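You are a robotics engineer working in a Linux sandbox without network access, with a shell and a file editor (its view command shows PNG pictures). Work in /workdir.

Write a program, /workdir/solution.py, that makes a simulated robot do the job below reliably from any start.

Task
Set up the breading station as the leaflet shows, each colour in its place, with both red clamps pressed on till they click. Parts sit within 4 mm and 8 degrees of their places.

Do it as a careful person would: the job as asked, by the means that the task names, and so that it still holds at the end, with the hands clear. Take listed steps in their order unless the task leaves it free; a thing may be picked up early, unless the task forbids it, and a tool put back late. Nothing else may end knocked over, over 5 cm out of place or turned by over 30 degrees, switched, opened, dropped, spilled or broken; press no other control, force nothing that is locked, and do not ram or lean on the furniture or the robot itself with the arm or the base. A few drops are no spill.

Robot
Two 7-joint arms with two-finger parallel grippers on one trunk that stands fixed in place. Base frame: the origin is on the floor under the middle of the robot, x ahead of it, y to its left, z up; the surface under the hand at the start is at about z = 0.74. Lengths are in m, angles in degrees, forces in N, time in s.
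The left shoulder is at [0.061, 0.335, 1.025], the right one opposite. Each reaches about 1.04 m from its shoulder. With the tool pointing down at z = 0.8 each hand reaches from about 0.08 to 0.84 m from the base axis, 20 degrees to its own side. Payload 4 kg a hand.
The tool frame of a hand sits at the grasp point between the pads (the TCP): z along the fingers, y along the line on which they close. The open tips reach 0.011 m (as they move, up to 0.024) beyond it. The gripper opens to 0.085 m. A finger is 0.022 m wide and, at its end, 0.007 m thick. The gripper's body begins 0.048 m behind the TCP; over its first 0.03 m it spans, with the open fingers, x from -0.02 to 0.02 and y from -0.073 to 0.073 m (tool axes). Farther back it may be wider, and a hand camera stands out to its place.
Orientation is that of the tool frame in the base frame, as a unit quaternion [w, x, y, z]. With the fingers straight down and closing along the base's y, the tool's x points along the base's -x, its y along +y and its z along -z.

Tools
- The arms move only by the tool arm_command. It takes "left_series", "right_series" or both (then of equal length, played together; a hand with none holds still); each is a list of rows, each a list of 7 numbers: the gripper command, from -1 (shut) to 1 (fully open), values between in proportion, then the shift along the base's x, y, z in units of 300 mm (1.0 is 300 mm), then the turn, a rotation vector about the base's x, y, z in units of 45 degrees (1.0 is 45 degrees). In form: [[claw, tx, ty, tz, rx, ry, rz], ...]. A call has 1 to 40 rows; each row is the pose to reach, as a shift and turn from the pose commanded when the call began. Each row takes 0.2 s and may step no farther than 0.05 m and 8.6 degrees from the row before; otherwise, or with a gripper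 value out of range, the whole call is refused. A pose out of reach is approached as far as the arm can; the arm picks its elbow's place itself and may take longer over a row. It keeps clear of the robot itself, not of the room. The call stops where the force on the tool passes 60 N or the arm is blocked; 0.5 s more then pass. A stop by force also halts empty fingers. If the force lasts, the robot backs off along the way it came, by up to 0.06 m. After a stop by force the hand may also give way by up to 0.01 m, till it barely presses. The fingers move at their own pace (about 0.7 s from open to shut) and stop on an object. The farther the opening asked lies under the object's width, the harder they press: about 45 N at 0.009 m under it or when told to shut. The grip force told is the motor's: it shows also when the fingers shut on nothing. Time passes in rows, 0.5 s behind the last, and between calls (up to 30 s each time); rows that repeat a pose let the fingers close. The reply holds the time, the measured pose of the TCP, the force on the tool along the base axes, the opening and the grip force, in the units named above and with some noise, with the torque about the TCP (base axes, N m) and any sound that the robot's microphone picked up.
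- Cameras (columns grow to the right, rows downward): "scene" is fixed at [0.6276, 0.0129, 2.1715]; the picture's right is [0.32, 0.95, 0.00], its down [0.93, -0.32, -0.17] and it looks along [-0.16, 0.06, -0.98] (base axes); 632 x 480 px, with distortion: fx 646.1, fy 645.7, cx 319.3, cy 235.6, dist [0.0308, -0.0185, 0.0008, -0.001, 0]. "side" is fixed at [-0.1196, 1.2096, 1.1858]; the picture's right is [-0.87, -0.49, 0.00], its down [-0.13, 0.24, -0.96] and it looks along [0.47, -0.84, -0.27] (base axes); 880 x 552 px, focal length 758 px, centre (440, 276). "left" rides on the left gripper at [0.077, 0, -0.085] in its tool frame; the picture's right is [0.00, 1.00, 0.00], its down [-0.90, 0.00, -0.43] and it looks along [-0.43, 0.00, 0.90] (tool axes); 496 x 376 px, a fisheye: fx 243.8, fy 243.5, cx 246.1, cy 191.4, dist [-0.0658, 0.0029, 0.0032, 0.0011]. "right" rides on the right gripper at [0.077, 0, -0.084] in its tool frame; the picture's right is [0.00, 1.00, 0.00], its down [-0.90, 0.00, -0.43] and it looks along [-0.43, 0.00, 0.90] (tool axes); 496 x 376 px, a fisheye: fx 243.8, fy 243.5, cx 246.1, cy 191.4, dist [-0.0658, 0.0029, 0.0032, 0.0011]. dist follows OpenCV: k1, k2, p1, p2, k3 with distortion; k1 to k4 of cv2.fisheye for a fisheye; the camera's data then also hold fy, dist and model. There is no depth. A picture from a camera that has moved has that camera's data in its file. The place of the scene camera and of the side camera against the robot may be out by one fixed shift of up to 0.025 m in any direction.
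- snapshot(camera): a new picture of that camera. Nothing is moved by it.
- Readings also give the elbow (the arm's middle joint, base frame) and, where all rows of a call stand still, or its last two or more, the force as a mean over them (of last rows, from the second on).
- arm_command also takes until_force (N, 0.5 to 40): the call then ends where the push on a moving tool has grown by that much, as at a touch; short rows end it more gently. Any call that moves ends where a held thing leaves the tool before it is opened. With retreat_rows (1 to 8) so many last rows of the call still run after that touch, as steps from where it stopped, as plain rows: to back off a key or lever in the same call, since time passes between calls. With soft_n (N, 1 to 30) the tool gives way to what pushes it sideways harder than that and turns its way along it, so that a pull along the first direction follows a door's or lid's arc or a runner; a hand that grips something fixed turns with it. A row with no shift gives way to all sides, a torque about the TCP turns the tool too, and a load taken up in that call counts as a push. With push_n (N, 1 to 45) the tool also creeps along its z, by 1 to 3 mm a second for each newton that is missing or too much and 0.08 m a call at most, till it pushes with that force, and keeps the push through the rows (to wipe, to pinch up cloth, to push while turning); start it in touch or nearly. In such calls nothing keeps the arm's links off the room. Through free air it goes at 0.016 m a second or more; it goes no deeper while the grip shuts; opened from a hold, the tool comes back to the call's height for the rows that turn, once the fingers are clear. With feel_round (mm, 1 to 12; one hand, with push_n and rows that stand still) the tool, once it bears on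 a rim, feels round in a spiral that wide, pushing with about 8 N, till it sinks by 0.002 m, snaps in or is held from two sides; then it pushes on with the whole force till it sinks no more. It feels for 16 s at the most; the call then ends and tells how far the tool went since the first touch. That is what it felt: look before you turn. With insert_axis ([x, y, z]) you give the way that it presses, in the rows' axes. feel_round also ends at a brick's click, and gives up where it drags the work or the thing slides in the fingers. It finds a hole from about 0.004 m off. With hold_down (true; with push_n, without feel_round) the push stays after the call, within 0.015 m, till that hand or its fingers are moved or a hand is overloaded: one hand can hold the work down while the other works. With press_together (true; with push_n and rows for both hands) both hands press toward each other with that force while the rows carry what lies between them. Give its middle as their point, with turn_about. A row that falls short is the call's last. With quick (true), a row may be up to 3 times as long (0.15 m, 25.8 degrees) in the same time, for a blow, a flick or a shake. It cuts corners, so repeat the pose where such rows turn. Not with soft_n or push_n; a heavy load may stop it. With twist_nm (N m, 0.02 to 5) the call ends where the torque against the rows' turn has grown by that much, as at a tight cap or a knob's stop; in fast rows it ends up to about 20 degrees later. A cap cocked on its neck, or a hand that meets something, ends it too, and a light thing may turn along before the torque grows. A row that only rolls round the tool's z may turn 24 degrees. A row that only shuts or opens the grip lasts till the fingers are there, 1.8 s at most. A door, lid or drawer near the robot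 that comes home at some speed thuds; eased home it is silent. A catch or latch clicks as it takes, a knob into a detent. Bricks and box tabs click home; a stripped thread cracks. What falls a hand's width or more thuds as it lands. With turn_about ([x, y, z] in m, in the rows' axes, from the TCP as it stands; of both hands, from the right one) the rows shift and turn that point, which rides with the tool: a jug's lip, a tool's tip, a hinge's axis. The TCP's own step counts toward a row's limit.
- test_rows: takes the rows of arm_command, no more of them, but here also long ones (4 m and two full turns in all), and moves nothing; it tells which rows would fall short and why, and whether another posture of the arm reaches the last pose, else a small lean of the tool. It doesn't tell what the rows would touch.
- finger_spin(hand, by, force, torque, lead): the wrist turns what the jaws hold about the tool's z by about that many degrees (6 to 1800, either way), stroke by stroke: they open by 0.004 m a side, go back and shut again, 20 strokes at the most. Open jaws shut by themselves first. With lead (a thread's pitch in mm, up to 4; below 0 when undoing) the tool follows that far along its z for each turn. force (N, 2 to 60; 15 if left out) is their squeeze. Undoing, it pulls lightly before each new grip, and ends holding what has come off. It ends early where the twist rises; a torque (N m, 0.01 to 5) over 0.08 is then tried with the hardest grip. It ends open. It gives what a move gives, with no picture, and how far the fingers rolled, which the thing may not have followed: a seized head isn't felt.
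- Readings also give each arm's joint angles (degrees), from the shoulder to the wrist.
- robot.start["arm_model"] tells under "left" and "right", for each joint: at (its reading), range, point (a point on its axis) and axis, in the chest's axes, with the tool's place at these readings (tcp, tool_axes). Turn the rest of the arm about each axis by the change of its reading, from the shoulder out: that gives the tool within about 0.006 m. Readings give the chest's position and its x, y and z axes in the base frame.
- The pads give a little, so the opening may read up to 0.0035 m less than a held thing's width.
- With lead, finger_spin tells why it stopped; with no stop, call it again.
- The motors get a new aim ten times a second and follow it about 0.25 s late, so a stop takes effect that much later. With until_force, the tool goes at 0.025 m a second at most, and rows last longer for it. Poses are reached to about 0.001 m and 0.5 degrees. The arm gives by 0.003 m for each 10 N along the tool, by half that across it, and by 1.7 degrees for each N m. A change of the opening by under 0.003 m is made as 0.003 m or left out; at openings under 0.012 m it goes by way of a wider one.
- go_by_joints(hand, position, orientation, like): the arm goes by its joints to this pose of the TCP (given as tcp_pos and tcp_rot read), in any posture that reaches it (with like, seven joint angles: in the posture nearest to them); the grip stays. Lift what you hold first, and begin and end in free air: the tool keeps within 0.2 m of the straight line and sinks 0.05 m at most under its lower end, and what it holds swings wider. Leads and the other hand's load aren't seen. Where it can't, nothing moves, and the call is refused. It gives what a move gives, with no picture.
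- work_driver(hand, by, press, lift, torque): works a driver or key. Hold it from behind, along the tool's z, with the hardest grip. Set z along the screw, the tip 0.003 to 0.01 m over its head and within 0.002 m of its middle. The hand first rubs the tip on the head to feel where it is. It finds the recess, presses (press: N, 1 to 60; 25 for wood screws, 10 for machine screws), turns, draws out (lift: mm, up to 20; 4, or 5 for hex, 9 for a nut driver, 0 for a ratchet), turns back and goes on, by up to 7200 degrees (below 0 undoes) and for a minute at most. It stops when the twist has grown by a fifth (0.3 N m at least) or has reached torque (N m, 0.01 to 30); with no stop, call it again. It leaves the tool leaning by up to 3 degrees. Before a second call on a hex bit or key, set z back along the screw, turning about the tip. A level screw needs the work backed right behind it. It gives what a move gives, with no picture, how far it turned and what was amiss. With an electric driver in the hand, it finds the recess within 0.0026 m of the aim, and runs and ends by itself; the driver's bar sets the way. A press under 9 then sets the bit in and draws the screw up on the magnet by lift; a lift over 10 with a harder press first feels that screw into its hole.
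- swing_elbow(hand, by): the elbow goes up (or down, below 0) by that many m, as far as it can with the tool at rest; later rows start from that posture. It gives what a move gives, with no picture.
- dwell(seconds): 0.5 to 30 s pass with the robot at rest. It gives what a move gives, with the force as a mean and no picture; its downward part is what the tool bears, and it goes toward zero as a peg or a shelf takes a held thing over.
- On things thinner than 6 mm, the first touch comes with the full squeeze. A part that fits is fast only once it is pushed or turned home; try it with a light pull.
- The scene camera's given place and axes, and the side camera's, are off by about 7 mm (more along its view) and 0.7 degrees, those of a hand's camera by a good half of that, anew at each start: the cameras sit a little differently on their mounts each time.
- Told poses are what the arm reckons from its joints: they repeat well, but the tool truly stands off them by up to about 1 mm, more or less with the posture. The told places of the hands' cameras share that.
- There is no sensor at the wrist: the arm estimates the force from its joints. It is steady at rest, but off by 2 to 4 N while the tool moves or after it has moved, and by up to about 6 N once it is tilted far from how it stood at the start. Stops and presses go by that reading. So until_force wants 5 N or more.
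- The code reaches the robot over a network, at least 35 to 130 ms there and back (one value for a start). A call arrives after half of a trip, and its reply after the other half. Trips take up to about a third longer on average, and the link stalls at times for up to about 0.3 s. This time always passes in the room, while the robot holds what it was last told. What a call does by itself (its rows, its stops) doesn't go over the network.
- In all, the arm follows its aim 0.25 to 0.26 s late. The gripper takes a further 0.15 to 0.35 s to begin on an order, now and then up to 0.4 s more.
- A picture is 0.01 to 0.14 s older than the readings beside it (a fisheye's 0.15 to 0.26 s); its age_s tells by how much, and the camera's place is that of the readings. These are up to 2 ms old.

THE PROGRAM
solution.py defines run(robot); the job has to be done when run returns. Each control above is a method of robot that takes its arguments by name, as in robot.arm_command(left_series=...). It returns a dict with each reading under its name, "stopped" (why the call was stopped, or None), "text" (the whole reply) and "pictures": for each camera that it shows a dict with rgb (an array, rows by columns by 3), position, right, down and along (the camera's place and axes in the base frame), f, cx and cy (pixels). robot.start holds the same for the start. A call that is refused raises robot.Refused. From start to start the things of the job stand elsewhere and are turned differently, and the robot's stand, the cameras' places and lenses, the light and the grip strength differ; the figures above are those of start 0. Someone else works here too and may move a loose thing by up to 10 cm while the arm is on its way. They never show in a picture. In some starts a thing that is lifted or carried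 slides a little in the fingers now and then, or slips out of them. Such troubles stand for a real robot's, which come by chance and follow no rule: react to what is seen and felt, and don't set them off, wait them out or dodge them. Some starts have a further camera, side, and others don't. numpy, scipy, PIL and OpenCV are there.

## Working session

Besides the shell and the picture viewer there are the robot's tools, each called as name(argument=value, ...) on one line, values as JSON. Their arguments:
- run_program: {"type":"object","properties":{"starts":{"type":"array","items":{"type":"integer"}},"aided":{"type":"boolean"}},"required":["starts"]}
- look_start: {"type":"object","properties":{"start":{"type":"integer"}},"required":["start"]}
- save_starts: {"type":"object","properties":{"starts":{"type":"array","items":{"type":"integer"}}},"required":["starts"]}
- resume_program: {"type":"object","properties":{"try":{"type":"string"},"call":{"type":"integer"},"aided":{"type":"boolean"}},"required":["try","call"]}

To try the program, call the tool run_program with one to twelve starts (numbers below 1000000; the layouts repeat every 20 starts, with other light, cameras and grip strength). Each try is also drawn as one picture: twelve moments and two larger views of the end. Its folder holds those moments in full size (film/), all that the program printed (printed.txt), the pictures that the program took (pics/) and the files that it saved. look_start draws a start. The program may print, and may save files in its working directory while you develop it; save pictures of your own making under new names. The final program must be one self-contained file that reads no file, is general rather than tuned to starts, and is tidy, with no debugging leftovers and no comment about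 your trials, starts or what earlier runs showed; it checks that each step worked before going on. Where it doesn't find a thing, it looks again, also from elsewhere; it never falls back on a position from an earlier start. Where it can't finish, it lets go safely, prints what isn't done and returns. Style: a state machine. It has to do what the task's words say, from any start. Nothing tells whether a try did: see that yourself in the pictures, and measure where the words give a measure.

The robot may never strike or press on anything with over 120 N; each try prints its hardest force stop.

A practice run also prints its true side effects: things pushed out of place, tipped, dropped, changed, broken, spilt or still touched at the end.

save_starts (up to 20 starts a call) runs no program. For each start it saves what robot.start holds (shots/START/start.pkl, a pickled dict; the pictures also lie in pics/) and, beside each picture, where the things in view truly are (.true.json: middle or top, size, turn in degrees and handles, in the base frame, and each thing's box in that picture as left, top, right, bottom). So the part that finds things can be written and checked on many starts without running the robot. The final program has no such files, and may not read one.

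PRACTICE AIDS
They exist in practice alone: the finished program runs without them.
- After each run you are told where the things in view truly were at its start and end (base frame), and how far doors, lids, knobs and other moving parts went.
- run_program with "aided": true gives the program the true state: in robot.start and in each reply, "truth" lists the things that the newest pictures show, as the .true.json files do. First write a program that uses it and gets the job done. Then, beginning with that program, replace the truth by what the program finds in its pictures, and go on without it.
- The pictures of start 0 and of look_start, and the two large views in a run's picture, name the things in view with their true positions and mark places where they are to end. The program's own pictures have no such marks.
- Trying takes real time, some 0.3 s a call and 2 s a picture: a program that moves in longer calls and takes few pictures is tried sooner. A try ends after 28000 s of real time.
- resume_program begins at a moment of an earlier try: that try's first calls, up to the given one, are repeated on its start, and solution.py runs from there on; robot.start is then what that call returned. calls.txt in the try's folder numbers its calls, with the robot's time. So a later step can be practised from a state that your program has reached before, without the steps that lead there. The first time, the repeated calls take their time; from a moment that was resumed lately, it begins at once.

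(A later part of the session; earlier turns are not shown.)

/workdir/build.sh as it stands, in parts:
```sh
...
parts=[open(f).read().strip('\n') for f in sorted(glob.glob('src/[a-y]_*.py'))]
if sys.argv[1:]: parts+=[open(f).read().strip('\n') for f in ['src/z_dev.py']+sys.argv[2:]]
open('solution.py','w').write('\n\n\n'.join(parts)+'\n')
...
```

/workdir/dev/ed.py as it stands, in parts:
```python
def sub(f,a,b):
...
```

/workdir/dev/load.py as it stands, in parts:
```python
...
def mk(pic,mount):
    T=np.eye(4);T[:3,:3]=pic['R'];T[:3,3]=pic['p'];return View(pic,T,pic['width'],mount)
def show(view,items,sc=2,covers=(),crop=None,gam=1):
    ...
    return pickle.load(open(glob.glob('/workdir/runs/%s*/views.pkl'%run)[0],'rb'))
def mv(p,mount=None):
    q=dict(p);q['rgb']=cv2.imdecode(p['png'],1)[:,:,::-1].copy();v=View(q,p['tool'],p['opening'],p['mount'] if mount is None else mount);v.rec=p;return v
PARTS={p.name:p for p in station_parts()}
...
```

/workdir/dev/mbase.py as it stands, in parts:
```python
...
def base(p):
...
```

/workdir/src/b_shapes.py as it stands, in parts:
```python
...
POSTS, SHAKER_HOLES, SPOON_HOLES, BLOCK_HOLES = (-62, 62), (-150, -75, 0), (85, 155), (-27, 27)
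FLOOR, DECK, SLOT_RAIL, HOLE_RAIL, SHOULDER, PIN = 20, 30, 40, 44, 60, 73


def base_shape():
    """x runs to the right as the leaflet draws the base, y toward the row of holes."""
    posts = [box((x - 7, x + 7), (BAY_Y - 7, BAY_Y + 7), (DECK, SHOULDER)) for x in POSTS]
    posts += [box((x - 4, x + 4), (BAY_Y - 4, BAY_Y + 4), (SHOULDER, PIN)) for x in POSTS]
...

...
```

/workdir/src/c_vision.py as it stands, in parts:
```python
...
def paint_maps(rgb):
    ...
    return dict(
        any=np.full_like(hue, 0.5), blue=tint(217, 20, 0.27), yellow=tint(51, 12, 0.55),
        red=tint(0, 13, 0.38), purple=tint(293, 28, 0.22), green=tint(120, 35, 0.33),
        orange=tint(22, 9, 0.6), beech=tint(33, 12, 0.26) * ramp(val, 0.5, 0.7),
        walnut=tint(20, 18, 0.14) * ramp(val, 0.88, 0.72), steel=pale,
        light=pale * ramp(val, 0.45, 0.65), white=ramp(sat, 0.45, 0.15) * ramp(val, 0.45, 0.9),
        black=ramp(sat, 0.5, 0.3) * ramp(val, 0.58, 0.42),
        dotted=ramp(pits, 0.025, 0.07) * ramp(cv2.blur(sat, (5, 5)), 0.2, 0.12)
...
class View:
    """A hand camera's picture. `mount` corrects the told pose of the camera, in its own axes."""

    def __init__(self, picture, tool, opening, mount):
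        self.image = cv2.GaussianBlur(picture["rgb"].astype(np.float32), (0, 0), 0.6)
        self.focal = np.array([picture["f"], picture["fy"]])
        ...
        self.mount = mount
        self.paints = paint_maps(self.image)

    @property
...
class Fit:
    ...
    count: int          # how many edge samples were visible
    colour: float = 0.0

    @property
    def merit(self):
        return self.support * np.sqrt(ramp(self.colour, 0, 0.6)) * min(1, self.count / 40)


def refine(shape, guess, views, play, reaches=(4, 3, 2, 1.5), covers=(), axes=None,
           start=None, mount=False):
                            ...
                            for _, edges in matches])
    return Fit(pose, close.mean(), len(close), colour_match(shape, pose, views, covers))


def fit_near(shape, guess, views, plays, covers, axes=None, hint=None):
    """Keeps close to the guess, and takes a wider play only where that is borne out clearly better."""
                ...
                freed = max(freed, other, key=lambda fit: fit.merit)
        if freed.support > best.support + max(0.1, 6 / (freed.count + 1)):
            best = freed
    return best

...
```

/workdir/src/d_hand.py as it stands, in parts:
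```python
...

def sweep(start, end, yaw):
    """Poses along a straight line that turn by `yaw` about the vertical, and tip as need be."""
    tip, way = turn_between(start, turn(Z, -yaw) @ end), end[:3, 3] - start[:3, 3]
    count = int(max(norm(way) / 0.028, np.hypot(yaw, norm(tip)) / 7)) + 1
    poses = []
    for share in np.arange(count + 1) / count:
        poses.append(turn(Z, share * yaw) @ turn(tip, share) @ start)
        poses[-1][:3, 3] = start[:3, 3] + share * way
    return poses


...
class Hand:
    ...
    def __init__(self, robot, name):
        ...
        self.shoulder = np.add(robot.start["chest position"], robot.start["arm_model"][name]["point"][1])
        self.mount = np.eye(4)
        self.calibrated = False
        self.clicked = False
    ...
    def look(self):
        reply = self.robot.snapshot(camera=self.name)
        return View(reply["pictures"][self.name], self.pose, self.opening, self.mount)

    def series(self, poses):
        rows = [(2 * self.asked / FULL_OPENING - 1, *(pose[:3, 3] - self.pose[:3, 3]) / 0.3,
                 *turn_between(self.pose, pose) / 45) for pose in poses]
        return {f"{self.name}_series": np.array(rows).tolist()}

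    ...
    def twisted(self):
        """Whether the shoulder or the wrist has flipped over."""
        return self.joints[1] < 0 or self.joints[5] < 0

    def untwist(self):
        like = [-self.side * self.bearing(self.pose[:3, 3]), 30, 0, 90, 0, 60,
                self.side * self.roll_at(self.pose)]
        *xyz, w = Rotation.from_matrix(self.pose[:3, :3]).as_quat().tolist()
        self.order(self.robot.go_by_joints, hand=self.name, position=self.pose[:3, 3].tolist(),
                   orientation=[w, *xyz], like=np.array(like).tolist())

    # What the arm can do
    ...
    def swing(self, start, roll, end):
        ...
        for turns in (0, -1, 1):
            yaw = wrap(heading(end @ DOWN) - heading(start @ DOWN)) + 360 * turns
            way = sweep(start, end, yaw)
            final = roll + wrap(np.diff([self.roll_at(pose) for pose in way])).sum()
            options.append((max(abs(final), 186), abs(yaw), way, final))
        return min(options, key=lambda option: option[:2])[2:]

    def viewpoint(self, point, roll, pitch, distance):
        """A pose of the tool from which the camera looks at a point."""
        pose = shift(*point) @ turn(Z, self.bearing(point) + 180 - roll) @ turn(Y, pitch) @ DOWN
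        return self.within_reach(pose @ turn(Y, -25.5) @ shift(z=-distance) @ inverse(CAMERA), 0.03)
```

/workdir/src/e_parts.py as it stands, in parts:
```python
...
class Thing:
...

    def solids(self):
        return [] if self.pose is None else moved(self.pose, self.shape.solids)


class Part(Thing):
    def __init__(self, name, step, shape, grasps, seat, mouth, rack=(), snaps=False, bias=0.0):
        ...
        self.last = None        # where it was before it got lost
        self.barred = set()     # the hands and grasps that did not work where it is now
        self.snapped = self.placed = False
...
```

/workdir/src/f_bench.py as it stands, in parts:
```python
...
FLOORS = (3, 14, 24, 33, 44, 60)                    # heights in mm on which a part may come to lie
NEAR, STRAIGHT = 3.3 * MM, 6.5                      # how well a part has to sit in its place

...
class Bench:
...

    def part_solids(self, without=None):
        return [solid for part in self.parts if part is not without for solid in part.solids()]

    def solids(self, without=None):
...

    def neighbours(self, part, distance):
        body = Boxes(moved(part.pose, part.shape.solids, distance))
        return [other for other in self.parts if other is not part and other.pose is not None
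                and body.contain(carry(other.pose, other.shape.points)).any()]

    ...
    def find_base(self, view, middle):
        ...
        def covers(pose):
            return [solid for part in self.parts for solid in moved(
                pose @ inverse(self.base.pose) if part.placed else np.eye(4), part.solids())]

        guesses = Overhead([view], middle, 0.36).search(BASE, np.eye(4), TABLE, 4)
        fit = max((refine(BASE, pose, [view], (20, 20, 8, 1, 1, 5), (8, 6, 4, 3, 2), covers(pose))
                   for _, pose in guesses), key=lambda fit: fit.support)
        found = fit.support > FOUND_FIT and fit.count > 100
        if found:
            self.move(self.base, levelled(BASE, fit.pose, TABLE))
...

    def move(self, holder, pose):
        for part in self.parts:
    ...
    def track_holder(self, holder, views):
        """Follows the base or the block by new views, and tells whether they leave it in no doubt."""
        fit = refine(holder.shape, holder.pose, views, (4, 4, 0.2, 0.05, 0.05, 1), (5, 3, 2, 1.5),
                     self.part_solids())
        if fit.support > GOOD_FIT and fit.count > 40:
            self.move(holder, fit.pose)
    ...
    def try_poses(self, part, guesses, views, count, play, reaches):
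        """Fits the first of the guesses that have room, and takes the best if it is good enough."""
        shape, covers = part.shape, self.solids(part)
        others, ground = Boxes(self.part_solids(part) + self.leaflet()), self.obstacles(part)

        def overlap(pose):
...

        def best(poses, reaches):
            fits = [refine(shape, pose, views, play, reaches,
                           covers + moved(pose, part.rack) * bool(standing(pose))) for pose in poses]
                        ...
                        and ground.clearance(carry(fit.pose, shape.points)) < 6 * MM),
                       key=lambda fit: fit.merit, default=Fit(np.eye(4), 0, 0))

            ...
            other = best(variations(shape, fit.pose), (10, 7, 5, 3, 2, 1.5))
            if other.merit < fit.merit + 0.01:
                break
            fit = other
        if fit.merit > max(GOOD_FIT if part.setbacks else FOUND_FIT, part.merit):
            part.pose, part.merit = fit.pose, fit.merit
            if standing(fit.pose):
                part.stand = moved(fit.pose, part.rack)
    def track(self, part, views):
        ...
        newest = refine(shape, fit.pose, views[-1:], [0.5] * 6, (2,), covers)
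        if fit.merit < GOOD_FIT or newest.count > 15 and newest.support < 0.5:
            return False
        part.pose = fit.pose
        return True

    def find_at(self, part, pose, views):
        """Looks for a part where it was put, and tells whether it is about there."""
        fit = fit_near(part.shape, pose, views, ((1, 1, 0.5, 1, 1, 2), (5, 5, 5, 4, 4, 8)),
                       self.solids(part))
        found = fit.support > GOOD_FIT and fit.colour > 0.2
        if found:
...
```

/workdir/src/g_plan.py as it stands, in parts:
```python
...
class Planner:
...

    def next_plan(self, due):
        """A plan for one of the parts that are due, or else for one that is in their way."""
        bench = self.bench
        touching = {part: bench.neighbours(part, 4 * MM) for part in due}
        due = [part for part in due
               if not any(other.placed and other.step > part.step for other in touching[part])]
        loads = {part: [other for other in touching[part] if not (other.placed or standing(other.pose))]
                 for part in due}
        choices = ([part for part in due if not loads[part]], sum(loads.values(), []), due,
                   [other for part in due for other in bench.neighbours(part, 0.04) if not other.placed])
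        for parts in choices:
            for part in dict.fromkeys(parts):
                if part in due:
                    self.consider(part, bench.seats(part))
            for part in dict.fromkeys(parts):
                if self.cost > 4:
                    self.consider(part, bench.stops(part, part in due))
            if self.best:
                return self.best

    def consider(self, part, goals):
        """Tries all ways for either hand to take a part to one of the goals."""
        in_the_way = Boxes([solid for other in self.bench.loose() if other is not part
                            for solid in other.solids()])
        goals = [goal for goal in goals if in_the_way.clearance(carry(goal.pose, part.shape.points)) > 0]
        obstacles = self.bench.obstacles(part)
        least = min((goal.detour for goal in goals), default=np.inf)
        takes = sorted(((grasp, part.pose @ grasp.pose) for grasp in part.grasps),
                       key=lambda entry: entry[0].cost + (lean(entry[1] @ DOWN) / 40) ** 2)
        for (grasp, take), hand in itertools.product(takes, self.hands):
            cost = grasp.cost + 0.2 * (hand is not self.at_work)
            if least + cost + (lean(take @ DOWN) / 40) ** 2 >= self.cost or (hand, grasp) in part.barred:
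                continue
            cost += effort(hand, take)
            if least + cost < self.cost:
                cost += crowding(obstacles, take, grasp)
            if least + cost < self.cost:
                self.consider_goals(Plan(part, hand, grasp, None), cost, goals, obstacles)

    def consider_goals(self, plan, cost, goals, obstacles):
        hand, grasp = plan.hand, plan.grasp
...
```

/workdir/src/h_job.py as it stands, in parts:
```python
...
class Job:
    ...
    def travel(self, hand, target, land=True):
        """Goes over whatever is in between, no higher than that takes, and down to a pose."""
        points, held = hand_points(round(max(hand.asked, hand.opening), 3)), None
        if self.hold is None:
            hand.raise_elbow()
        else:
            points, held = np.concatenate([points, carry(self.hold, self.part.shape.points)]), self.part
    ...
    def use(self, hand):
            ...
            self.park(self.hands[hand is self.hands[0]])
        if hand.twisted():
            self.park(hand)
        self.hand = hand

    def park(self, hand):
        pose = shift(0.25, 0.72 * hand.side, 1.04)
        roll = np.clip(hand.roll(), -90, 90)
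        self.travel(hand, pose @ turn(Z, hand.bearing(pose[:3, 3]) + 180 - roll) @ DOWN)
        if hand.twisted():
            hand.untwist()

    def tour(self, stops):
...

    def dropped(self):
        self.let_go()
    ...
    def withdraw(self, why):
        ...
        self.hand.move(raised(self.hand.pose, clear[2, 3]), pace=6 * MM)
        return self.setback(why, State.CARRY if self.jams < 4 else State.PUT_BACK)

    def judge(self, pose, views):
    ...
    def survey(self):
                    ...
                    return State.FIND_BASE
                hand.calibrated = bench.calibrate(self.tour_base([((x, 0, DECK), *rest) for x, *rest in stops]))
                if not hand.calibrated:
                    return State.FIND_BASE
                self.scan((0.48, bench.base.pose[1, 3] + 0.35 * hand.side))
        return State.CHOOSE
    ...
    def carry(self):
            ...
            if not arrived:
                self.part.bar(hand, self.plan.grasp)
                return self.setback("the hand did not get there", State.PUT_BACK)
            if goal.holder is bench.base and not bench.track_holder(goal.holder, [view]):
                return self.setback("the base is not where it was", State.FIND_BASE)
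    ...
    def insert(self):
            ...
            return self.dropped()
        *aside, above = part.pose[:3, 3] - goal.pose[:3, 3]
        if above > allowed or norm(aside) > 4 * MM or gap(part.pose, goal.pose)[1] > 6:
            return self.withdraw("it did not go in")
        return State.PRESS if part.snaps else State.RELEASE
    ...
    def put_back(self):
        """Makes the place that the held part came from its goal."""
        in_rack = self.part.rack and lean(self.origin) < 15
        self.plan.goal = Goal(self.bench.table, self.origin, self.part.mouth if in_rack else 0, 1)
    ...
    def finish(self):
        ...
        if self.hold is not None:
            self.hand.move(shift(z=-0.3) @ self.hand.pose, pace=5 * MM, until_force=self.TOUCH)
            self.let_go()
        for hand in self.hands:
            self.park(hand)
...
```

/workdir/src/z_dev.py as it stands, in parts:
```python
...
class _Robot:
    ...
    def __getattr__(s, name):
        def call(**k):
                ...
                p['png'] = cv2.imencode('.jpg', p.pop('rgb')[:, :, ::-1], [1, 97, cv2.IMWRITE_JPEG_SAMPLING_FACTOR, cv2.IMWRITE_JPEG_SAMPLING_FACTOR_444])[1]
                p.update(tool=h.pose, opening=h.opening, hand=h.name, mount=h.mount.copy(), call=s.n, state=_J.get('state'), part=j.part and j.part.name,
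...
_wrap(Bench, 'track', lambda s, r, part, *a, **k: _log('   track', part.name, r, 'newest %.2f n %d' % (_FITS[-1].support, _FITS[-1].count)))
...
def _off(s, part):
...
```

```bash
cd /workdir; cp -r src src_010; cd dev; cat > e40.py <<'E'
from ed import sub
# ---- vision
sub('c_vision.py','''    """A hand camera's picture. `mount` corrects the told pose of the camera, in its own axes."""

    def __init__(self, picture, tool, opening, mount):
''','''    """A hand camera's picture. `mount` corrects the told pose of the camera, in its own axes,
    and `balance` its colour cast."""

    def __init__(self, picture, tool, opening, mount, balance):
''')
sub('c_vision.py','''        self.paints = paint_maps(self.image)
''','''        self.paints = paint_maps(self.image * np.float32(balance))
''')
sub('c_vision.py','''    colour: float = 0.0

    @property
    def merit(self):
        return self.support * np.sqrt(ramp(self.colour, 0, 0.6)) * min(1, self.count / 40)
''','''    colour: float = 0.0
    views: int = 1

    @property
    def merit(self):
        shown = min(1, self.count / (12 + 18 * self.views))
        return self.support * np.sqrt(ramp(self.colour, 0, 0.6)) * shown
''')
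sub('c_vision.py','''colour_match(shape, pose, views, covers))


def fit_near''','''colour_match(shape, pose, views, covers), len(views))


def fit_near''')
sub('c_vision.py','''        if freed.support > best.support + max(0.1, 6 / (freed.count + 1)):
            best = freed
''','''        gain = freed.support * freed.count - best.support * best.count
        if freed.support > best.support + 0.1 and gain > max(6, 0.05 * best.count):
            best = freed
''')
# ---- hands
sub('d_hand.py','''def sweep(start, end, yaw):
    """Poses along a straight line that turn by `yaw` about the vertical, and tip as need be."""
    tip, way = turn_between(start, turn(Z, -yaw) @ end), end[:3, 3] - start[:3, 3]
    count = int(max(norm(way) / 0.028, np.hypot(yaw, norm(tip)) / 7)) + 1
    poses = []
    for share in np.arange(count + 1) / count:
        poses.append(turn(Z, share * yaw) @ turn(tip, share) @ start)
        poses[-1][:3, 3] = start[:3, 3] + share * way
    return poses
''','''def sweep(start, end, turns):
    """Poses along a straight line that tip the shortest way, and spin about their own z by the
    least angle and so many full turns."""
    axis, way = np.cross(start[:3, 2], end[:3, 2]), end[:3, 3] - start[:3, 3]
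    tip = unit(axis) * np.degrees(np.arctan2(norm(axis), start[:3, 2] @ end[:3, 2]))
    spin = heading(inverse(turn(tip, 1) @ start) @ end) + 360 * turns
    count = int(max(norm(way) / 0.028, np.hypot(spin, norm(tip)) / 7)) + 1
    poses = []
    for share in np.arange(count + 1) / count:
        poses.append(turn(tip, share) @ start @ turn(Z, share * spin))
        poses[-1][:3, 3] = start[:3, 3] + share * way
    return poses
''')
sub('d_hand.py','''            yaw = wrap(heading(end @ DOWN) - heading(start @ DOWN)) + 360 * turns
            way = sweep(start, end, yaw)
            final = roll + wrap(np.diff([self.roll_at(pose) for pose in way])).sum()
            options.append((max(abs(final), 186), abs(yaw), way, final))
''','''            way = sweep(start, end, turns)
            final = roll + wrap(np.diff([self.roll_at(pose) for pose in way])).sum()
            options.append((max(abs(final), 186), abs(final - roll), way, final))
''')
sub('d_hand.py','''        self.mount = np.eye(4)
''','''        self.mount, self.balance = np.eye(4), np.ones(3)
''')
sub('d_hand.py','self.opening, self.mount)','self.opening, self.mount, self.balance)')
sub('d_hand.py','''        rows = [(2 * self.asked / FULL_OPENING - 1, *(pose[:3, 3] - self.pose[:3, 3]) / 0.3,
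                 *turn_between(self.pose, pose) / 45) for pose in poses]
        return''','''        """The rows for the poses; their turns run on past half a turn."""
        rows, spin = [], np.zeros(3)
        for pose in poses:
            short = turn_between(self.pose, pose)
            spin = min(short, short - 360 * unit(short), key=lambda option: norm(option - spin))
            rows.append((2 * self.asked / FULL_OPENING - 1, *(pose[:3, 3] - self.pose[:3, 3]) / 0.3,
                         *spin / 45))
        return''')
sub('d_hand.py','''        return self.joints[1] < 0 or self.joints[5] < 0

    def untwist(self):
        like = [-self.side * self.bearing(self.pose[:3, 3]), 30, 0, 90, 0, 60,
                self.side * self.roll_at(self.pose)]
        *xyz, w = Rotation.from_matrix(self.pose[:3, :3]).as_quat().tolist()
        self.order(self.robot.go_by_joints, hand=self.name, position=self.pose[:3, 3].tolist(),
                   orientation=[w, *xyz], like=np.array(like).tolist())
''','''        return self.joints[1] < 0 or self.joints[5] < -25

    def untwist(self):
        """Rises clear of everything, and goes back to the usual posture."""
        self.move(self.within_reach(raised(self.pose, 1.08), 0.02))
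        pose = self.upright((0.4, 0.45 * self.side, 1.08), 0)
        like = [-self.side * self.bearing(pose[:3, 3]), 10, 0, 85, 0, 85, 0]
        *xyz, w = Rotation.from_matrix(pose[:3, :3]).as_quat().tolist()
        self.order(self.robot.go_by_joints, hand=self.name, position=pose[:3, 3].tolist(),
                   orientation=[w, *xyz], like=np.array(like).tolist())
''')
sub('d_hand.py','''    def viewpoint(self, point, roll, pitch, distance):
        """A pose of the tool from which the camera looks at a point."""
        pose = shift(*point) @ turn(Z, self.bearing(point) + 180 - roll) @ turn(Y, pitch) @ DOWN
        return self.within_reach(pose @ turn(Y, -25.5) @ shift(z=-distance) @ inverse(CAMERA), 0.03)''',
'''    def upright(self, point, roll):
        """The pose at a point in which the tool points down and the wrist has that roll."""
        return shift(*point) @ turn(Z, self.bearing(point) + 180 - roll) @ DOWN

    def viewpoint(self, point, roll, pitch, distance):
        """A pose of the tool from which the camera looks at a point."""
        pose = self.upright(point, roll) @ turn(Y, pitch - 25.5) @ shift(z=-distance)
        return self.within_reach(pose @ inverse(CAMERA), 0.03)''')
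# ---- parts
sub('e_parts.py','''        self.barred = set() ''','''        self.doubted = []       # where it was thought to be, but a closer look did not show it
        self.barred = set() ''')
sub('e_parts.py','''    def solids(self):
        return [] if self.pose is None else moved(self.pose, self.shape.solids)
''','''    def solids(self, grow=0.0):
        return [] if self.pose is None else moved(self.pose, self.shape.solids, grow)
''')
# ---- bench
sub('f_bench.py','''    def part_solids(self, without=None):
        return [solid for part in self.parts if part is not without for solid in part.solids()]
''','''    def part_solids(self, without=None, grow=0.0):
        return [solid for part in self.parts if part is not without for solid in part.solids(grow)]
''')
sub('f_bench.py','''        body = Boxes(moved(part.pose, part.shape.solids, distance))
        return [other for other in self.parts if other is not part and other.pose is not None
''','''        """The other parts that come so near to a part, at its own pose or another."""
        body = Boxes(moved(part.pose if pose is None else pose, part.shape.solids, distance))
        return [other for other in self.parts if other is not part and other.pose is not None
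''')
sub('f_bench.py','def neighbours(self, part, distance):','def neighbours(self, part, distance, pose=None):')
sub('f_bench.py','''                pose @ inverse(self.base.pose) if part.placed else np.eye(4), part.solids())]

        guesses = Overhead([view], middle, 0.36).search(BASE, np.eye(4), TABLE, 4)
        fit = max((refine(BASE, pose, [view], (20, 20, 8, 1, 1, 5), (8, 6, 4, 3, 2), covers(pose))
                   for _, pose in guesses), key=lambda fit: fit.support)
        found = fit.support > FOUND_FIT and fit.count > 100
''','''                pose @ inverse(self.base.pose) if part.placed else np.eye(4), part.solids(FILLED))]

        overhead = Overhead([view], middle, 0.36)
        guesses = [pose for _, pose in overhead.search(BASE, np.eye(4), TABLE, 4)]
        guesses += [self.base.pose] * (self.base.pose is not None)
        for pan in (part for part in self.parts[:3] if part.placed):
            guesses += [pose @ turn(Z, angle) @ inverse(pan.seat) for angle in (0, 180) for _, pose
                        in overhead.search(pan.shape, np.eye(4), TABLE + FLOOR * MM, 1)]
        fit = max((refine(BASE, pose, [view], (20, 20, 8, 1, 1, 5), (8, 6, 4, 3, 2), covers(pose))
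                   for pose in guesses), key=lambda fit: fit.support * min(fit.count, 100))
        found = fit.support > FOUND_FIT and fit.count > (100 if self.base.pose is None else 45)
''')
sub('f_bench.py','''NEAR, STRAIGHT =''','''FILLED = 4 * MM                                     # how far round a part the base's edges are spoilt
NEAR, STRAIGHT =''')
sub('f_bench.py','''    def move(self, holder, pose):''','''    def colour_balance(self, views):
        """The gains that give the base its true colour in a camera's pictures."""
        lines = ((-106, DECK), (31, DECK), (-70, FLOOR), (-37, FLOOR), (0, FLOOR), (63, HOLE_RAIL))
        points = carry(self.base.pose, MM * np.array([(x, *at) for x in range(-170, 171, 10) for at in lines]))
        colours = [sample(view.image, view.project(points)[None])[0][view.sees(points)] for view in views]
        gains = WALNUT / np.median(np.concatenate(colours), axis=0)
        return gains / gains[1]

    def move(self, holder, pose):''')
sub('b_shapes.py','''FLOOR, DECK, SLOT_RAIL''','''WALNUT = np.array([1.264, 1.0, 0.84])   # the base's colour, as shares of red, green and blue
FLOOR, DECK, SLOT_RAIL''')
sub('f_bench.py','''        fit = refine(holder.shape, holder.pose, views, (4, 4, 0.2, 0.05, 0.05, 1), (5, 3, 2, 1.5),
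                     self.part_solids())
''','''        plays = (0.7, 0.7, 0.1, 0.03, 0.03, 0.15), (5, 5, 0.1, 0.03, 0.03, 2)
        fit = fit_near(holder.shape, holder.pose, views, plays, self.part_solids(grow=FILLED))
''')
sub('f_bench.py','''        others, ground = Boxes(self.part_solids(part) + self.leaflet()), self.obstacles(part)
''','''        others = Boxes(self.part_solids(part) + self.leaflet() + moved(self.base.pose, [SLAB]))
        ground = self.obstacles(part)
''')
sub('b_shapes.py','''

def base_shape():''','''SLAB = box((-190, 190), (-112, 112), (0, FLOOR - 1))    # the part of the base below all its openings


def base_shape():''')
sub('f_bench.py','''        if fit.merit > max(GOOD_FIT if part.setbacks else FOUND_FIT, part.merit):
            part.pose, part.merit = fit.pose, fit.merit
''','''        doubted = any(gap(fit.pose @ middle, pose @ middle)[0] < 4 * MM for pose in part.doubted)
        merit = min(fit.merit, FOUND_FIT) if doubted else fit.merit
        if merit > max(GOOD_FIT if part.setbacks else FOUND_FIT, part.merit):
            part.pose, part.merit = fit.pose, merit
''')
sub('f_bench.py','''        shape, covers = part.shape, self.solids(part)
        others = Boxes(self.part''','''        shape, covers, middle = part.shape, self.solids(part), shift(*part.shape.middle)
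        others = Boxes(self.part''')
sub('f_bench.py','''newest.support < 0.5:
            return False
''','''newest.support < 0.5:
            part.doubted.append(part.pose)
            return False
''')
sub('f_bench.py','''        fit = fit_near(part.shape, pose, views, ((1, 1, 0.5, 1, 1, 2), (5, 5, 5, 4, 4, 8)),
                       self.solids(part))
''','''        plays = (0.6, 0.6, 0.5, 1.5, 1.5, 3), (5, 5, 5, 4, 4, 8)
        pivot = shift(*carry(pose, Z * part.mouth / 2))
        fit = fit_near(part.shape, pose, views, plays, self.solids(part), pivot)
''')
# ---- planner
s=open('../src/g_plan.py').read()
a=s.index('    def next_plan'); b=s.index('        obstacles = self.bench.obstacles(part)\n        least')
s=s[:a]+'''    def next_plan(self, due):
        """A plan for one of the parts that are due, or else for one that is in their way."""
        bench = self.bench
        touching = {part: bench.neighbours(part, 4 * MM) for part in due}
        due = [part for part in due
               if not any(other.placed and other.step > part.step for other in touching[part])]
        ready = [part for part in due if self.can_seat(part)]
        loads = {part: [other for other in touching[part] if not (other.placed or standing(other.pose))]
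                 for part in ready}
        choices = ([part for part in ready if not loads[part]], sum(loads.values(), []), ready,
                   [other for part in ready for other in bench.neighbours(part, 0.04)],
                   [other for part in due if part not in ready for goal in bench.seats(part)
                    for other in bench.neighbours(part, 0.03, goal.pose)])
        for parts in choices:
            parts = [part for part in dict.fromkeys(parts) if not part.placed]
            for part in parts:
                if part in ready:
                    self.consider(part, bench.seats(part))
            for part in parts:
                if self.cost > 4:
                    self.consider(part, bench.stops(part, part in ready))
            if self.best:
                return self.best

    def vacant(self, part, goals):
        others = Boxes([solid for other in self.bench.loose() if other is not part
                        for solid in other.solids()])
        return [goal for goal in goals if others.clearance(carry(goal.pose, part.shape.points)) > 0]

    def can_seat(self, part):
        """Whether a hand could put a part in its place, if it had any grasp that it liked."""
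        obstacles = self.bench.obstacles(part)
        puts = [(goal.pose @ grasp.pose, grasp)
                for goal in self.vacant(part, self.bench.seats(part)) for grasp in part.grasps]
        return any(min(effort(hand, put) for hand in self.hands) < np.inf
                   and crowding(obstacles, put, grasp) < np.inf
                   for put, grasp in sorted(puts, key=lambda entry: lean(entry[0] @ DOWN)))

    def consider(self, part, goals):
        """Tries all ways for either hand to take a part to one of the goals."""
        goals = self.vacant(part, goals)
'''+s[b:]
open('../src/g_plan.py','w').write(s)
# ---- job
sub('h_job.py','''        points, held = hand_points(round(max(hand.asked, hand.opening), 3)), None
''','''        points, held = hand_points(round(max(hand.asked, hand.opening), 3)), None
        if hand.twisted():
            hand.untwist()
''')
sub('h_job.py','''        if hand.twisted():
            self.park(hand)
        self.hand = hand

    def park(self, hand):
        pose = shift(0.25, 0.72 * hand.side, 1.04)
        roll = np.clip(hand.roll(), -90, 90)
        self.travel(hand, pose @ turn(Z, hand.bearing(pose[:3, 3]) + 180 - roll) @ DOWN)
        if hand.twisted():
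            hand.untwist()
''','''        if hand.twisted():
            hand.untwist()
        self.hand = hand

    def park(self, hand):
        self.travel(hand, hand.upright((0.25, 0.72 * hand.side, 1.04), np.clip(hand.roll(), -90, 90)))
''')
sub('h_job.py','''                hand.calibrated = bench.calibrate(self.tour_base([((x, 0, DECK), *rest) for x, *rest in stops]))
                if not hand.calibrated:
                    return State.FIND_BASE
''','''                views = self.tour_base([((x, 0, DECK), *rest) for x, *rest in stops])
                hand.calibrated = bench.calibrate(views)
                if not hand.calibrated:
                    return State.FIND_BASE
                hand.balance = bench.colour_balance(views)
''')
sub('h_job.py','''                self.part.bar(hand, self.plan.grasp)
                return self.setback("the hand did not get there", State.PUT_BACK)
''','''                self.jams += 2
                return self.setback("the hand did not get there", self.retry())
''')
sub('h_job.py','''        return self.setback(why, State.CARRY if self.jams < 4 else State.PUT_BACK)
''','''        return self.setback(why, self.retry())

    def retry(self):
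        """Another try with the held part; after a few, it is to be taken anew in another way."""
        if self.jams < 4:
            return State.CARRY
        self.part.bar(self.hand, self.plan.grasp)
        return State.PUT_BACK
''')
sub('h_job.py','''        *aside, above = part.pose[:3, 3] - goal.pose[:3, 3]
        if above > allowed or norm(aside) > 4 * MM or gap(part.pose, goal.pose)[1] > 6:
''','''        if part.pose[2, 3] - goal.pose[2, 3] > allowed or gap(part.pose, goal.pose)[1] > 10:
''')
sub('h_job.py','''        """Makes the place that the held part came from its goal."""
''','''        """Makes the place that the held part came from its goal; failing that, sets it down."""
        if self.plan.goal.holder is self.bench.table:
            self.set_down()
            return self.setback("set down where it was held", State.SEARCH)
''')
sub('h_job.py','''            self.hand.move(shift(z=-0.3) @ self.hand.pose, pace=5 * MM, until_force=self.TOUCH)
            self.let_go()
''','''            self.set_down()
''')
sub('h_job.py','''    def dropped(self):''','''    def set_down(self):
        self.hand.move(shift(z=-0.4) @ self.hand.pose, pace=5 * MM, until_force=self.TOUCH)
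        self.part.pose = self.hand.pose @ self.hold
        self.let_go()

    def dropped(self):''')
sub('z_dev.py',"mount=h.mount.copy(),","mount=h.mount.copy(), balance=h.balance,")
sub('z_dev.py',"_wrap(Bench, 'track_holder', lambda s, r, h, *a, **k: _log('   holder', h.name, r, _ffmt(_FITS[-1])))","_wrap(Bench, 'track_holder', lambda s, r, h, *a, **k: _log('   holder', h.name, r))\n_wrap(Bench, 'colour_balance', lambda s, r, v: _log('   balance', r.round(3)))")
sub('/workdir/dev/load.py',"def mv(p,mount=None):","def mv(p,mount=None,balance=None):")
sub('/workdir/dev/load.py',"p['mount'] if mount is None else mount);","p['mount'] if mount is None else mount,p.get('balance',np.ones(3)) if balance is None else balance);")
sub('/workdir/dev/load.py',"pic['width'],mount)","pic['width'],mount,np.ones(3))")
E
python e40.py && cd .. && ./build.sh dev; cat dev/t20.py
```

```text
1977 solution.py
from load import *
class R: start=pickle.load(open('../shots/1/start.pkl','rb'))
def survey(run):
    V=views(run);b=Bench();b.base.pose=V[21]['base'];t=time.time()
    for idx,s in ((range(9,13),1),(range(21,25),-1)):
        vs=[mv(V[i]) for i in idx];o=Overhead(vs,(.48,b.base.pose[1,3]+.35*s),.28);b.identify(o)
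    print(run,'%.0fs'%(time.time()-t),'missing',[p.name for p in b.parts if p.pose is None],'weak',[(p.name,round(p.merit,2)) for p in b.parts if 0<p.merit<.8],'trays',len(b.trays),'block',b.block.pose is not None and fmt(b.block.pose),flush=True)
    return b,o,V
if __name__=='__main__':
  for run in sys.argv[1:]:
    b,o,V=survey('007_start'+run)
    pickle.dump(([(p.pose,p.merit,p.stand) for p in b.parts],b.base.pose,b.block.pose,[t.pose for t in b.trays]),open('state%s.pkl'%run,'wb'))
```

```bash
cd /workdir/dev; cat > e41.py <<'E'
from ed import sub
sub('f_bench.py','''        def best(poses, reaches):
''','''        def worth(fit):
            doubted = any(gap(fit.pose @ middle, pose @ middle)[0] < 4 * MM for pose in part.doubted)
            return min(fit.merit, FOUND_FIT) if doubted else fit.merit

        def best(poses, reaches):
''')
sub('f_bench.py','''                       key=lambda fit: fit.merit, default=Fit(np.eye(4), 0, 0))''','''                       key=worth, default=Fit(np.eye(4), 0, 0))''')
sub('f_bench.py','''            if other.merit < fit.merit + 0.01:''','''            if worth(other) < worth(fit) + 0.01:''')
sub('f_bench.py','''        doubted = any(gap(fit.pose @ middle, pose @ middle)[0] < 4 * MM for pose in part.doubted)
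        merit = min(fit.merit, FOUND_FIT) if doubted else fit.merit
        if merit > max(GOOD_FIT if part.setbacks else FOUND_FIT, part.merit):
            part.pose, part.merit = fit.pose, merit
''','''        if worth(fit) > max(GOOD_FIT if part.setbacks else FOUND_FIT, part.merit):
            part.pose, part.merit = fit.pose, worth(fit)
''')
E
python e41.py; cat > t40.py <<'E'
from load import *
import os
def survey(run):
    V=views(run);b=Bench();t=time.time()
    P={h:[p for p in V[:34] if p['hand']==h and p['state']=='survey'][-12:] for h in('left','right')}
    b.base.pose=P['right'][-1]['base'];G=[]
    for h,s in (('left',1),('right',-1)):
        m=P[h][-1]['mount'];g=b.colour_balance([mv(p,m) for p in P[h][:8]]);G.append(g[::2].round(2))
        o=Overhead([mv(p,m,g) for p in P[h][8:]],(.48,b.base.pose[1,3]+.35*s),.28);b.identify(o)
    print(run[-3:],'%.0fs'%(time.time()-t),*G,'missing',[p.name for p in b.parts if p.pose is None],'weak',[(p.name,round(p.merit,2)) for p in b.parts if 0<p.merit<.82],'trays',len(b.trays),'block',b.block.pose is not None,flush=True)
    pickle.dump(([(p.pose,p.merit,p.stand) for p in b.parts],b.base.pose,b.block.pose,[t.pose for t in b.trays]),open('state%s.pkl'%run[-3:],'wb'))
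    return b,o,V
if __name__=='__main__':
    for run in sys.argv[1:]: survey(os.path.basename(run))
E
export OMP_NUM_THREADS=1 OPENBLAS_NUM_THREADS=1; (python t40.py ../runs/010_* ../runs/007_start20[01] > o1.txt 2>&1 & python t40.py ../runs/007_start20[2-7] ../runs/007_start21* > o2.txt 2>&1; wait); cat o1.txt o2.txt | sed 's/np.float64//g'
```

```text
301 24s [0.96 1.05] [0.99 1.  ] missing [] weak [('white pan', (0.81)), ('blue pan', (0.72)), ('purple shaker', (0.8))] trays 2 block True
302 21s [1.17 0.92] [1.02 1.01] missing [] weak [('blue pan', (0.82)), ('blue shaker', (0.81))] trays 2 block True
304 20s [0.95 1.05] [0.94 1.08] missing ['blue pan'] weak [('blue shaker', (0.82)), ('purple shaker', (0.81)), ('orange spoon', (0.81))] trays 2 block True
305 21s [1.   1.02] [0.98 1.03] missing [] weak [('blue pan', (0.72)), ('purple shaker', (0.8)), ('orange spoon', (0.8))] trays 2 block True
306 22s [1.1  0.94] [1.06 0.95] missing [] weak [('blue pan', (0.82)), ('clamp', (0.8))] trays 2 block True
313 27s [1.06 0.95] [1.17 0.89] missing ['black shaker', 'orange spoon'] weak [('blue pan', (0.81))] trays 2 block True
314 23s [1.04 0.95] [1.   0.97] missing [] weak [('blue shaker', (0.8)), ('green spoon', (0.78)), ('orange spoon', (0.81))] trays 2 block True
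317 27s [0.98 0.97] [1.01 0.96] missing ['orange spoon'] weak [] trays 2 block True
200 21s [0.97 1.02] [1.   0.99] missing [] weak [('blue pan', (0.79)), ('purple shaker', (0.8))] trays 2 block True
Traceback (most recent call last):
  File "/workdir/dev/t40.py", line 14, in <module>
    for run in sys.argv[1:]: survey(os.path.basename(run))
                             ~~~~~~^^^^^^^^^^^^^^^^^^^^^^^
  File "/workdir/dev/t40.py", line 6, in survey
    b.base.pose=P['right'][-1]['base'];G=[]
                ~~~~~~~~~~^^^^
IndexError: list index out of range
202 22s [1. 1.] [1.03 0.99] missing [] weak [('blue pan', (0.82)), ('blue shaker', (0.81))] trays 2 block True
203 23s [0.97 1.03] [0.91 1.09] missing [] weak [] trays 2 block True
204 21s [1.   1.04] [1.03 1.01] missing [] weak [('blue pan', (0.81)), ('orange spoon', (0.82))] trays 2 block True
205 22s [0.96 1.04] [0.97 1.06] missing ['blue pan'] weak [('blue shaker', (0.75)), ('black shaker', (0.78)), ('purple shaker', (0.78)), ('orange spoon', (0.82))] trays 2 block True
206 21s [1.05 0.97] [1.   1.01] missing [] weak [('purple shaker', (0.81)), ('orange spoon', (0.8))] trays 2 block True
207 26s [1.01 0.99] [0.99 1.  ] missing [] weak [('blue pan', (0.73)), ('blue shaker', (0.76)), ('green spoon', (0.82))] trays 2 block True
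213 27s [1.02 0.96] [1.   0.98] missing ['orange spoon'] weak [('black shaker', (0.8))] trays 2 block True
214 22s [1.05 0.97] [1.02 0.98] missing [] weak [('white pan', (0.81)), ('blue pan', (0.8)), ('blue shaker', (0.78)), ('green spoon', (0.78))] trays 2 block True
218 20s [0.99 1.03] [0.94 1.05] missing [] weak [('orange spoon', (0.79))] trays 2 block True
219 23s [0.98 1.03] [1.04 1.02] missing [] weak [('blue pan', (0.72)), ('purple shaker', (0.72))] trays 2 block True
```

```bash
cd /workdir/dev; cat > t41.py <<'E'
from load import *
import os
def scanv(run,h):
    V=views(run);b=Bench()
    P={h:[p for p in V[:34] if p['hand']==h and p['state']=='survey'][-12:] for h in('left','right')}
    b.base.pose=P['right'][-1]['base'];m=P[h][-1]['mount'];g=b.colour_balance([mv(p,m) for p in P[h][:8]])
    return b,[mv(p,m,g) for p in P[h][8:]]
def state(run):
    P,base,block,trays=pickle.load(open('state%s.pkl'%run[-3:],'rb'));b=Bench();b.base.pose=base;b.block.pose=block;b.trays=[Thing('tray',TRAY,t) for t in trays]
    for p,(T,m,s) in zip(b.parts,P): p.pose,p.merit,p.stand=T,m,s
    return b
if __name__=='__main__':
  rows=[]
  for run,name in (('010_start304','blue pan'),('007_start205','blue pan'),('010_start301','blue pan'),('010_start313','black shaker')):
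    _,vs=scanv(run,'left');b=state(run);part=next(p for p in b.parts if p.name==name)
    o=Overhead(vs,(.48,b.base.pose[1,3]+.35),.28)
    fits=[refine(part.shape,T,vs,(10,10,3,3,3,20),covers=b.solids(part)) for _,T in o.search(part.shape,np.eye(4),TRAY_FLOOR,10)]
    f=max(fits,key=lambda f:f.merit);print(run,name,fmt(f.pose),'sup %.2f n %d col %.2f'%(f.support,f.count,f.colour))
    rows.append(np.hstack([overlay(v,part.shape,f.pose,170,2,b.solids(part),gam=1) for v in vs]))
  cv2.imwrite('../view/a.png',np.vstack(rows))
E
OMP_NUM_THREADS=1 python t41.py
```

```text
010_start304 blue pan [291.8 386.9 742.9] h177.4 l1.2 sup 0.60 n 299 col 0.96
007_start205 blue pan [303.9 399.1 743.5] h176.9 l0.9 sup 0.61 n 333 col 0.94
010_start301 blue pan [357.4 444.0 743.1] h175.1 l1.7 sup 0.72 n 410 col 0.88
010_start313 black shaker [402.0 402.0 744.2] h3.9 l0.2 sup 0.86 n 130 col 0.50
```

View /workdir/view/a.png

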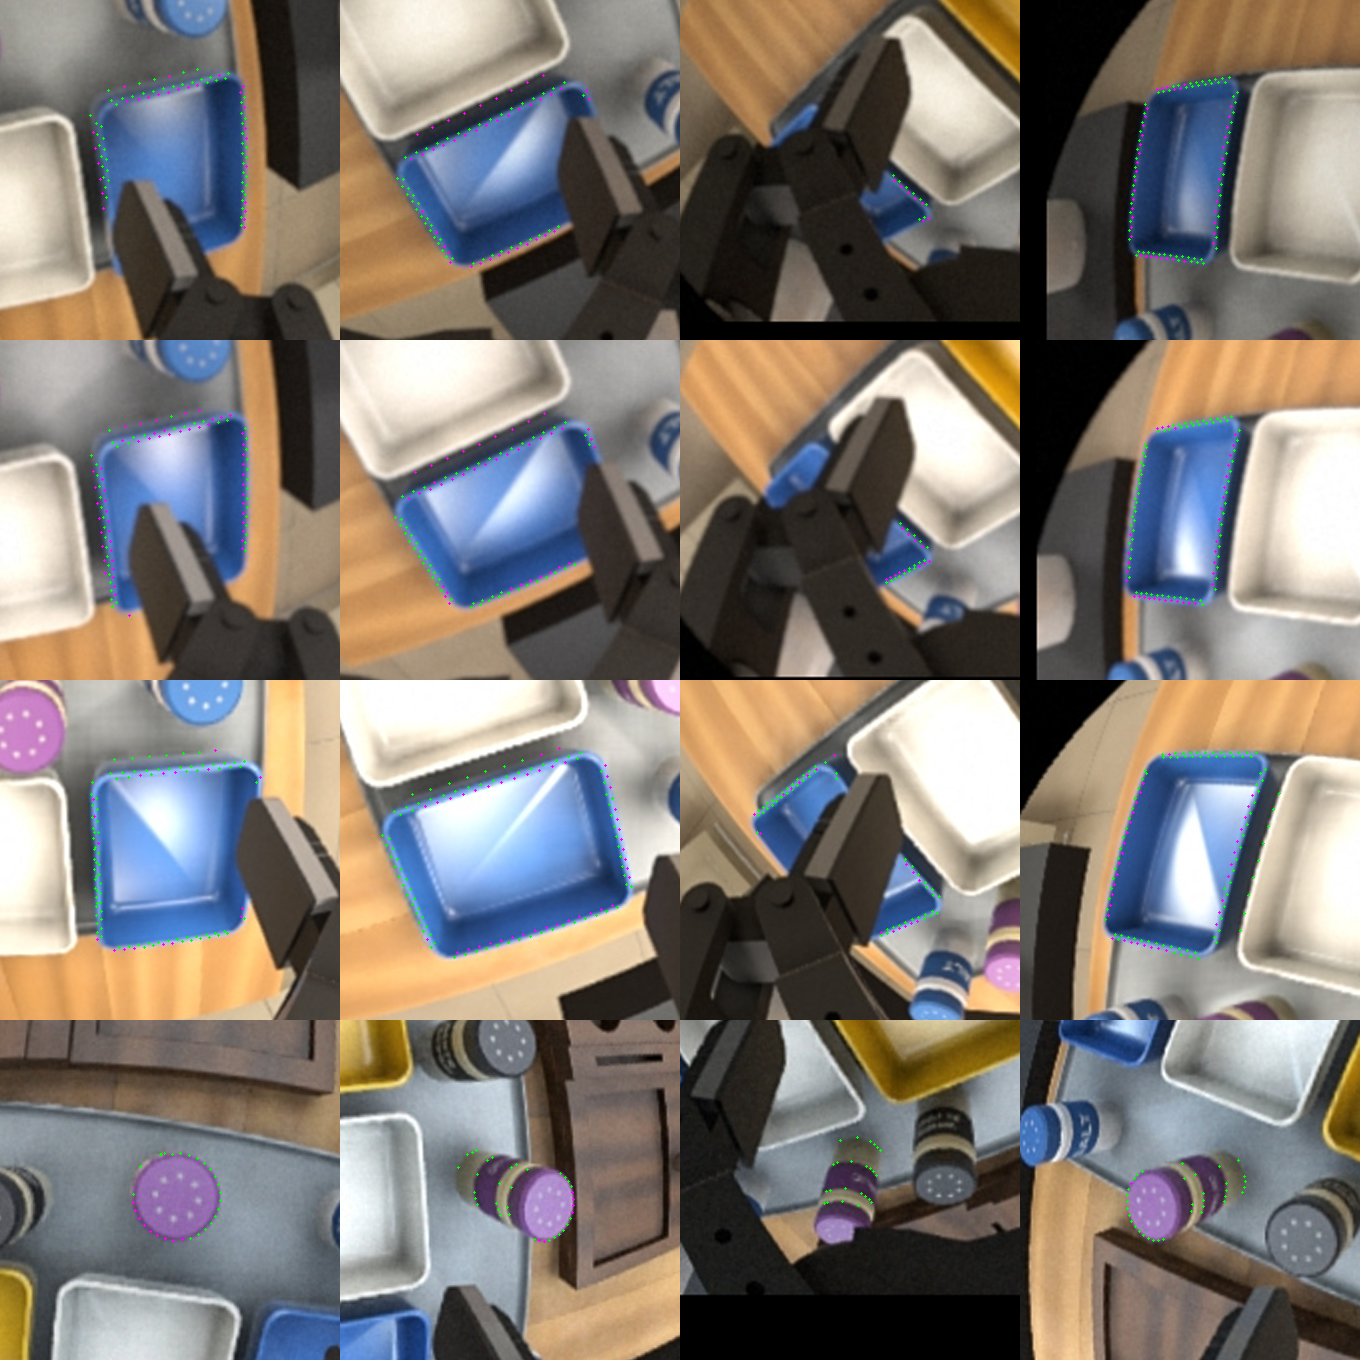

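```bash
cd /workdir/dev; cat > t42.py <<'E'
from t41 import *
import collections
runs=[os.path.basename(d) for d in sorted(glob.glob('../runs/010_*')+glob.glob('../runs/007_*')) if '201' not in d]
S=collections.defaultdict(list)
for run in runs:
    b=state(run)
    if run.endswith('313'): next(p for p in b.parts if p.name=='black shaker').pose=bench_of(views(run)[60]).parts[12].pose
    for h in('left','right'):
        _,vs=scanv(run,h);g=None
        for part in b.parts:
            if part.pose is None or (part.pose[1,3]>b.base.pose[1,3])!=(h=='left'): continue
            spots=[s for s in part.shape.spots if s[2]>0];pts=carry(part.pose,[s[0] for s in spots]);body=Boxes(part.solids())
            for name in set(s[1] for s in spots):
                m=np.array([s[1]==name for s in spots]);R=[]
                for v in vs:
                    ok=m&v.sees(pts,b.solids(part))&~body.hide(v.camera[:3,3],pts,wholly=True)
                    if not ok.any(): continue
                    px=np.round(v.project(pts[ok])).astype(int)
                    hue,sat,val=cv2.split(cv2.cvtColor(np.clip(v.image*v.bal/255,0,1).astype(np.float32),cv2.COLOR_RGB2HSV));val=val/np.percentile(val[20:220,90:400],80)
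                    R+=[(wrap(hue[y,x]-60)+60 if name in('red','orange','yellow') else hue[y,x],sat[y,x],val[y,x],v.paints[name][y,x]) for x,y in px]
                if R: S[part.name,name].append((*np.median(R,0)[:3],np.mean(R,0)[3]))
for k,R in S.items():
    R=np.array(R);q=lambda c,f:'/'.join(f%x for x in np.percentile(R[:,c],[0,50,100]))
    print('%-14s %-7s n%2d hue %-12s sat %s val %s score %s'%(*k,len(R),q(0,'%.0f'),q(1,'%.2f'),q(2,'%.2f'),q(3,'%.2f')))
E
sed -i 's/;v.rec=p;return v/;v.rec=p;v.bal=p.get("balance",np.ones(3)) if balance is None else balance;return v/' load.py
OMP_NUM_THREADS=1 python -c "
from load import *
print([p.name for p in Bench().parts])"; OMP_NUM_THREADS=1 python t42.py
```

```text
['white pan', 'blue pan', 'yellow pan', 'grid', 'grid', 'grid', 'clamp', 'clamp', 'white sign', 'blue sign', 'yellow sign', 'blue shaker', 'black shaker', 'purple shaker', 'green spoon', 'orange spoon']
white pan      white   n19 hue 38/49/69     sat 0.04/0.07/0.09 val 0.87/0.94/0.99 score 0.77/0.85/0.88
blue pan       blue    n17 hue 216/217/218  sat 0.61/0.67/0.70 val 0.63/0.68/0.75 score 0.88/1.00/1.00
yellow pan     yellow  n19 hue 41/43/45     sat 0.82/0.86/0.88 val 0.90/0.96/1.05 score 0.75/0.85/0.95
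blue shaker    blue    n19 hue 214/215/216  sat 0.47/0.54/0.58 val 0.85/0.97/1.02 score 0.98/1.00/1.00
black shaker   black   n19 hue 22/48/284    sat 0.02/0.04/0.05 val 0.36/0.43/0.51 score 0.43/0.63/0.97
purple shaker  purple  n19 hue 285/292/297  sat 0.27/0.32/0.35 val 0.84/0.90/0.94 score 0.80/0.93/0.99
grid           dotted  n57 hue 30/198/300   sat 0.01/0.02/0.09 val 0.92/1.01/1.09 score 0.70/0.95/1.00
grid           black   n57 hue 25/92/272    sat 0.01/0.03/0.07 val 0.18/0.28/0.46 score 0.73/0.95/1.00
clamp          red     n38 hue 1/3/4        sat 0.55/0.61/0.69 val 0.93/1.00/1.05 score 0.96/1.00/1.00
white sign     white   n19 hue 33/36/41     sat 0.06/0.21/0.27 val 0.79/0.84/1.12 score 0.57/0.68/0.79
blue sign      blue    n19 hue 218/219/225  sat 0.34/0.44/0.48 val 0.55/0.63/0.88 score 0.59/0.78/0.96
yellow sign    yellow  n19 hue 40/43/52     sat 0.57/0.67/0.68 val 0.80/0.85/1.13 score 0.48/0.74/0.92
green spoon    green   n19 hue 98/101/107   sat 0.47/0.51/0.55 val 0.40/0.44/0.50 score 0.79/0.98/1.00
green spoon    steel   n19 hue 27/35/44     sat 0.07/0.11/0.17 val 0.67/0.76/0.80 score 0.81/0.93/1.00
orange spoon   steel   n16 hue 31/35/44     sat 0.07/0.09/0.13 val 0.72/0.75/0.77 score 0.91/0.99/1.00
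orange spoon   orange  n16 hue 24/25/27     sat 0.76/0.79/0.82 val 0.70/0.76/0.85 score 0.59/0.99/1.00
```

```bash
cd /workdir/dev; cat > e42.py <<'E'
from ed import sub
sub('c_vision.py','yellow=tint(51, 12, 0.55)','yellow=tint(49, 12, 0.53)')
sub('c_vision.py','purple=tint(293, 28, 0.22), green=tint(120, 35, 0.33)','purple=tint(293, 28, 0.2), green=tint(110, 35, 0.33)')
sub('c_vision.py','orange=tint(22, 9, 0.6)','orange=tint(23, 8, 0.64)')
sub('c_vision.py','black=ramp(sat, 0.5, 0.3) * ramp(val, 0.58, 0.42)','black=ramp(sat, 0.42, 0.24) * ramp(val, 0.66, 0.48)')
E
python e42.py; export OMP_NUM_THREADS=1 OPENBLAS_NUM_THREADS=1; (python t40.py ../runs/010_* ../runs/007_start200 > o1.txt 2>&1 & python t40.py ../runs/007_start20[2-7] ../runs/007_start21* > o2.txt 2>&1; wait); cat o1.txt o2.txt | sed 's/np.float64//g; s/\[[0-9. ]*\] \[[0-9. ]*\]//; s/trays 2 block True//'
```

```text
301 20s  missing [] weak [('white pan', (0.81)), ('blue pan', (0.72))] 
302 22s  missing [] weak [('blue pan', (0.82)), ('blue shaker', (0.81))] 
304 18s  missing ['blue pan'] weak [('blue shaker', (0.82)), ('purple shaker', (0.81))] 
305 17s  missing [] weak [('blue pan', (0.72)), ('purple shaker', (0.81)), ('orange spoon', (0.81))] 
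306 18s  missing [] weak [('blue pan', (0.82)), ('clamp', (0.8))] 
313 29s  missing ['orange spoon'] weak [('blue pan', (0.81)), ('black shaker', (0.8))] 
314 21s  missing [] weak [('blue shaker', (0.8)), ('green spoon', (0.77)), ('orange spoon', (0.82))] 
317 22s  missing ['orange spoon'] weak [] 
200 17s  missing [] weak [('blue pan', (0.79)), ('purple shaker', (0.81))] 
202 22s  missing [] weak [('blue pan', (0.82)), ('blue shaker', (0.81))] 
203 23s  missing [] weak [('purple shaker', (0.82))] 
204 19s  missing [] weak [('blue pan', (0.81)), ('orange spoon', (0.81))] 
205 19s  missing ['blue pan'] weak [('blue shaker', (0.75)), ('purple shaker', (0.77))] 
206 16s  missing [] weak [('purple shaker', (0.81)), ('orange spoon', (0.81))] 
207 22s  missing [] weak [('blue pan', (0.73)), ('blue shaker', (0.76)), ('green spoon', (0.82))] 
213 39s  missing ['orange spoon'] weak [('black shaker', (0.8))] 
214 19s  missing [] weak [('white pan', (0.81)), ('blue pan', (0.8)), ('blue shaker', (0.78)), ('green spoon', (0.77)), ('orange spoon', (0.81))] 
218 20s  missing [] weak [('orange spoon', (0.79))] 
219 22s  missing [] weak [('blue pan', (0.72)), ('purple shaker', (0.74))] 
```

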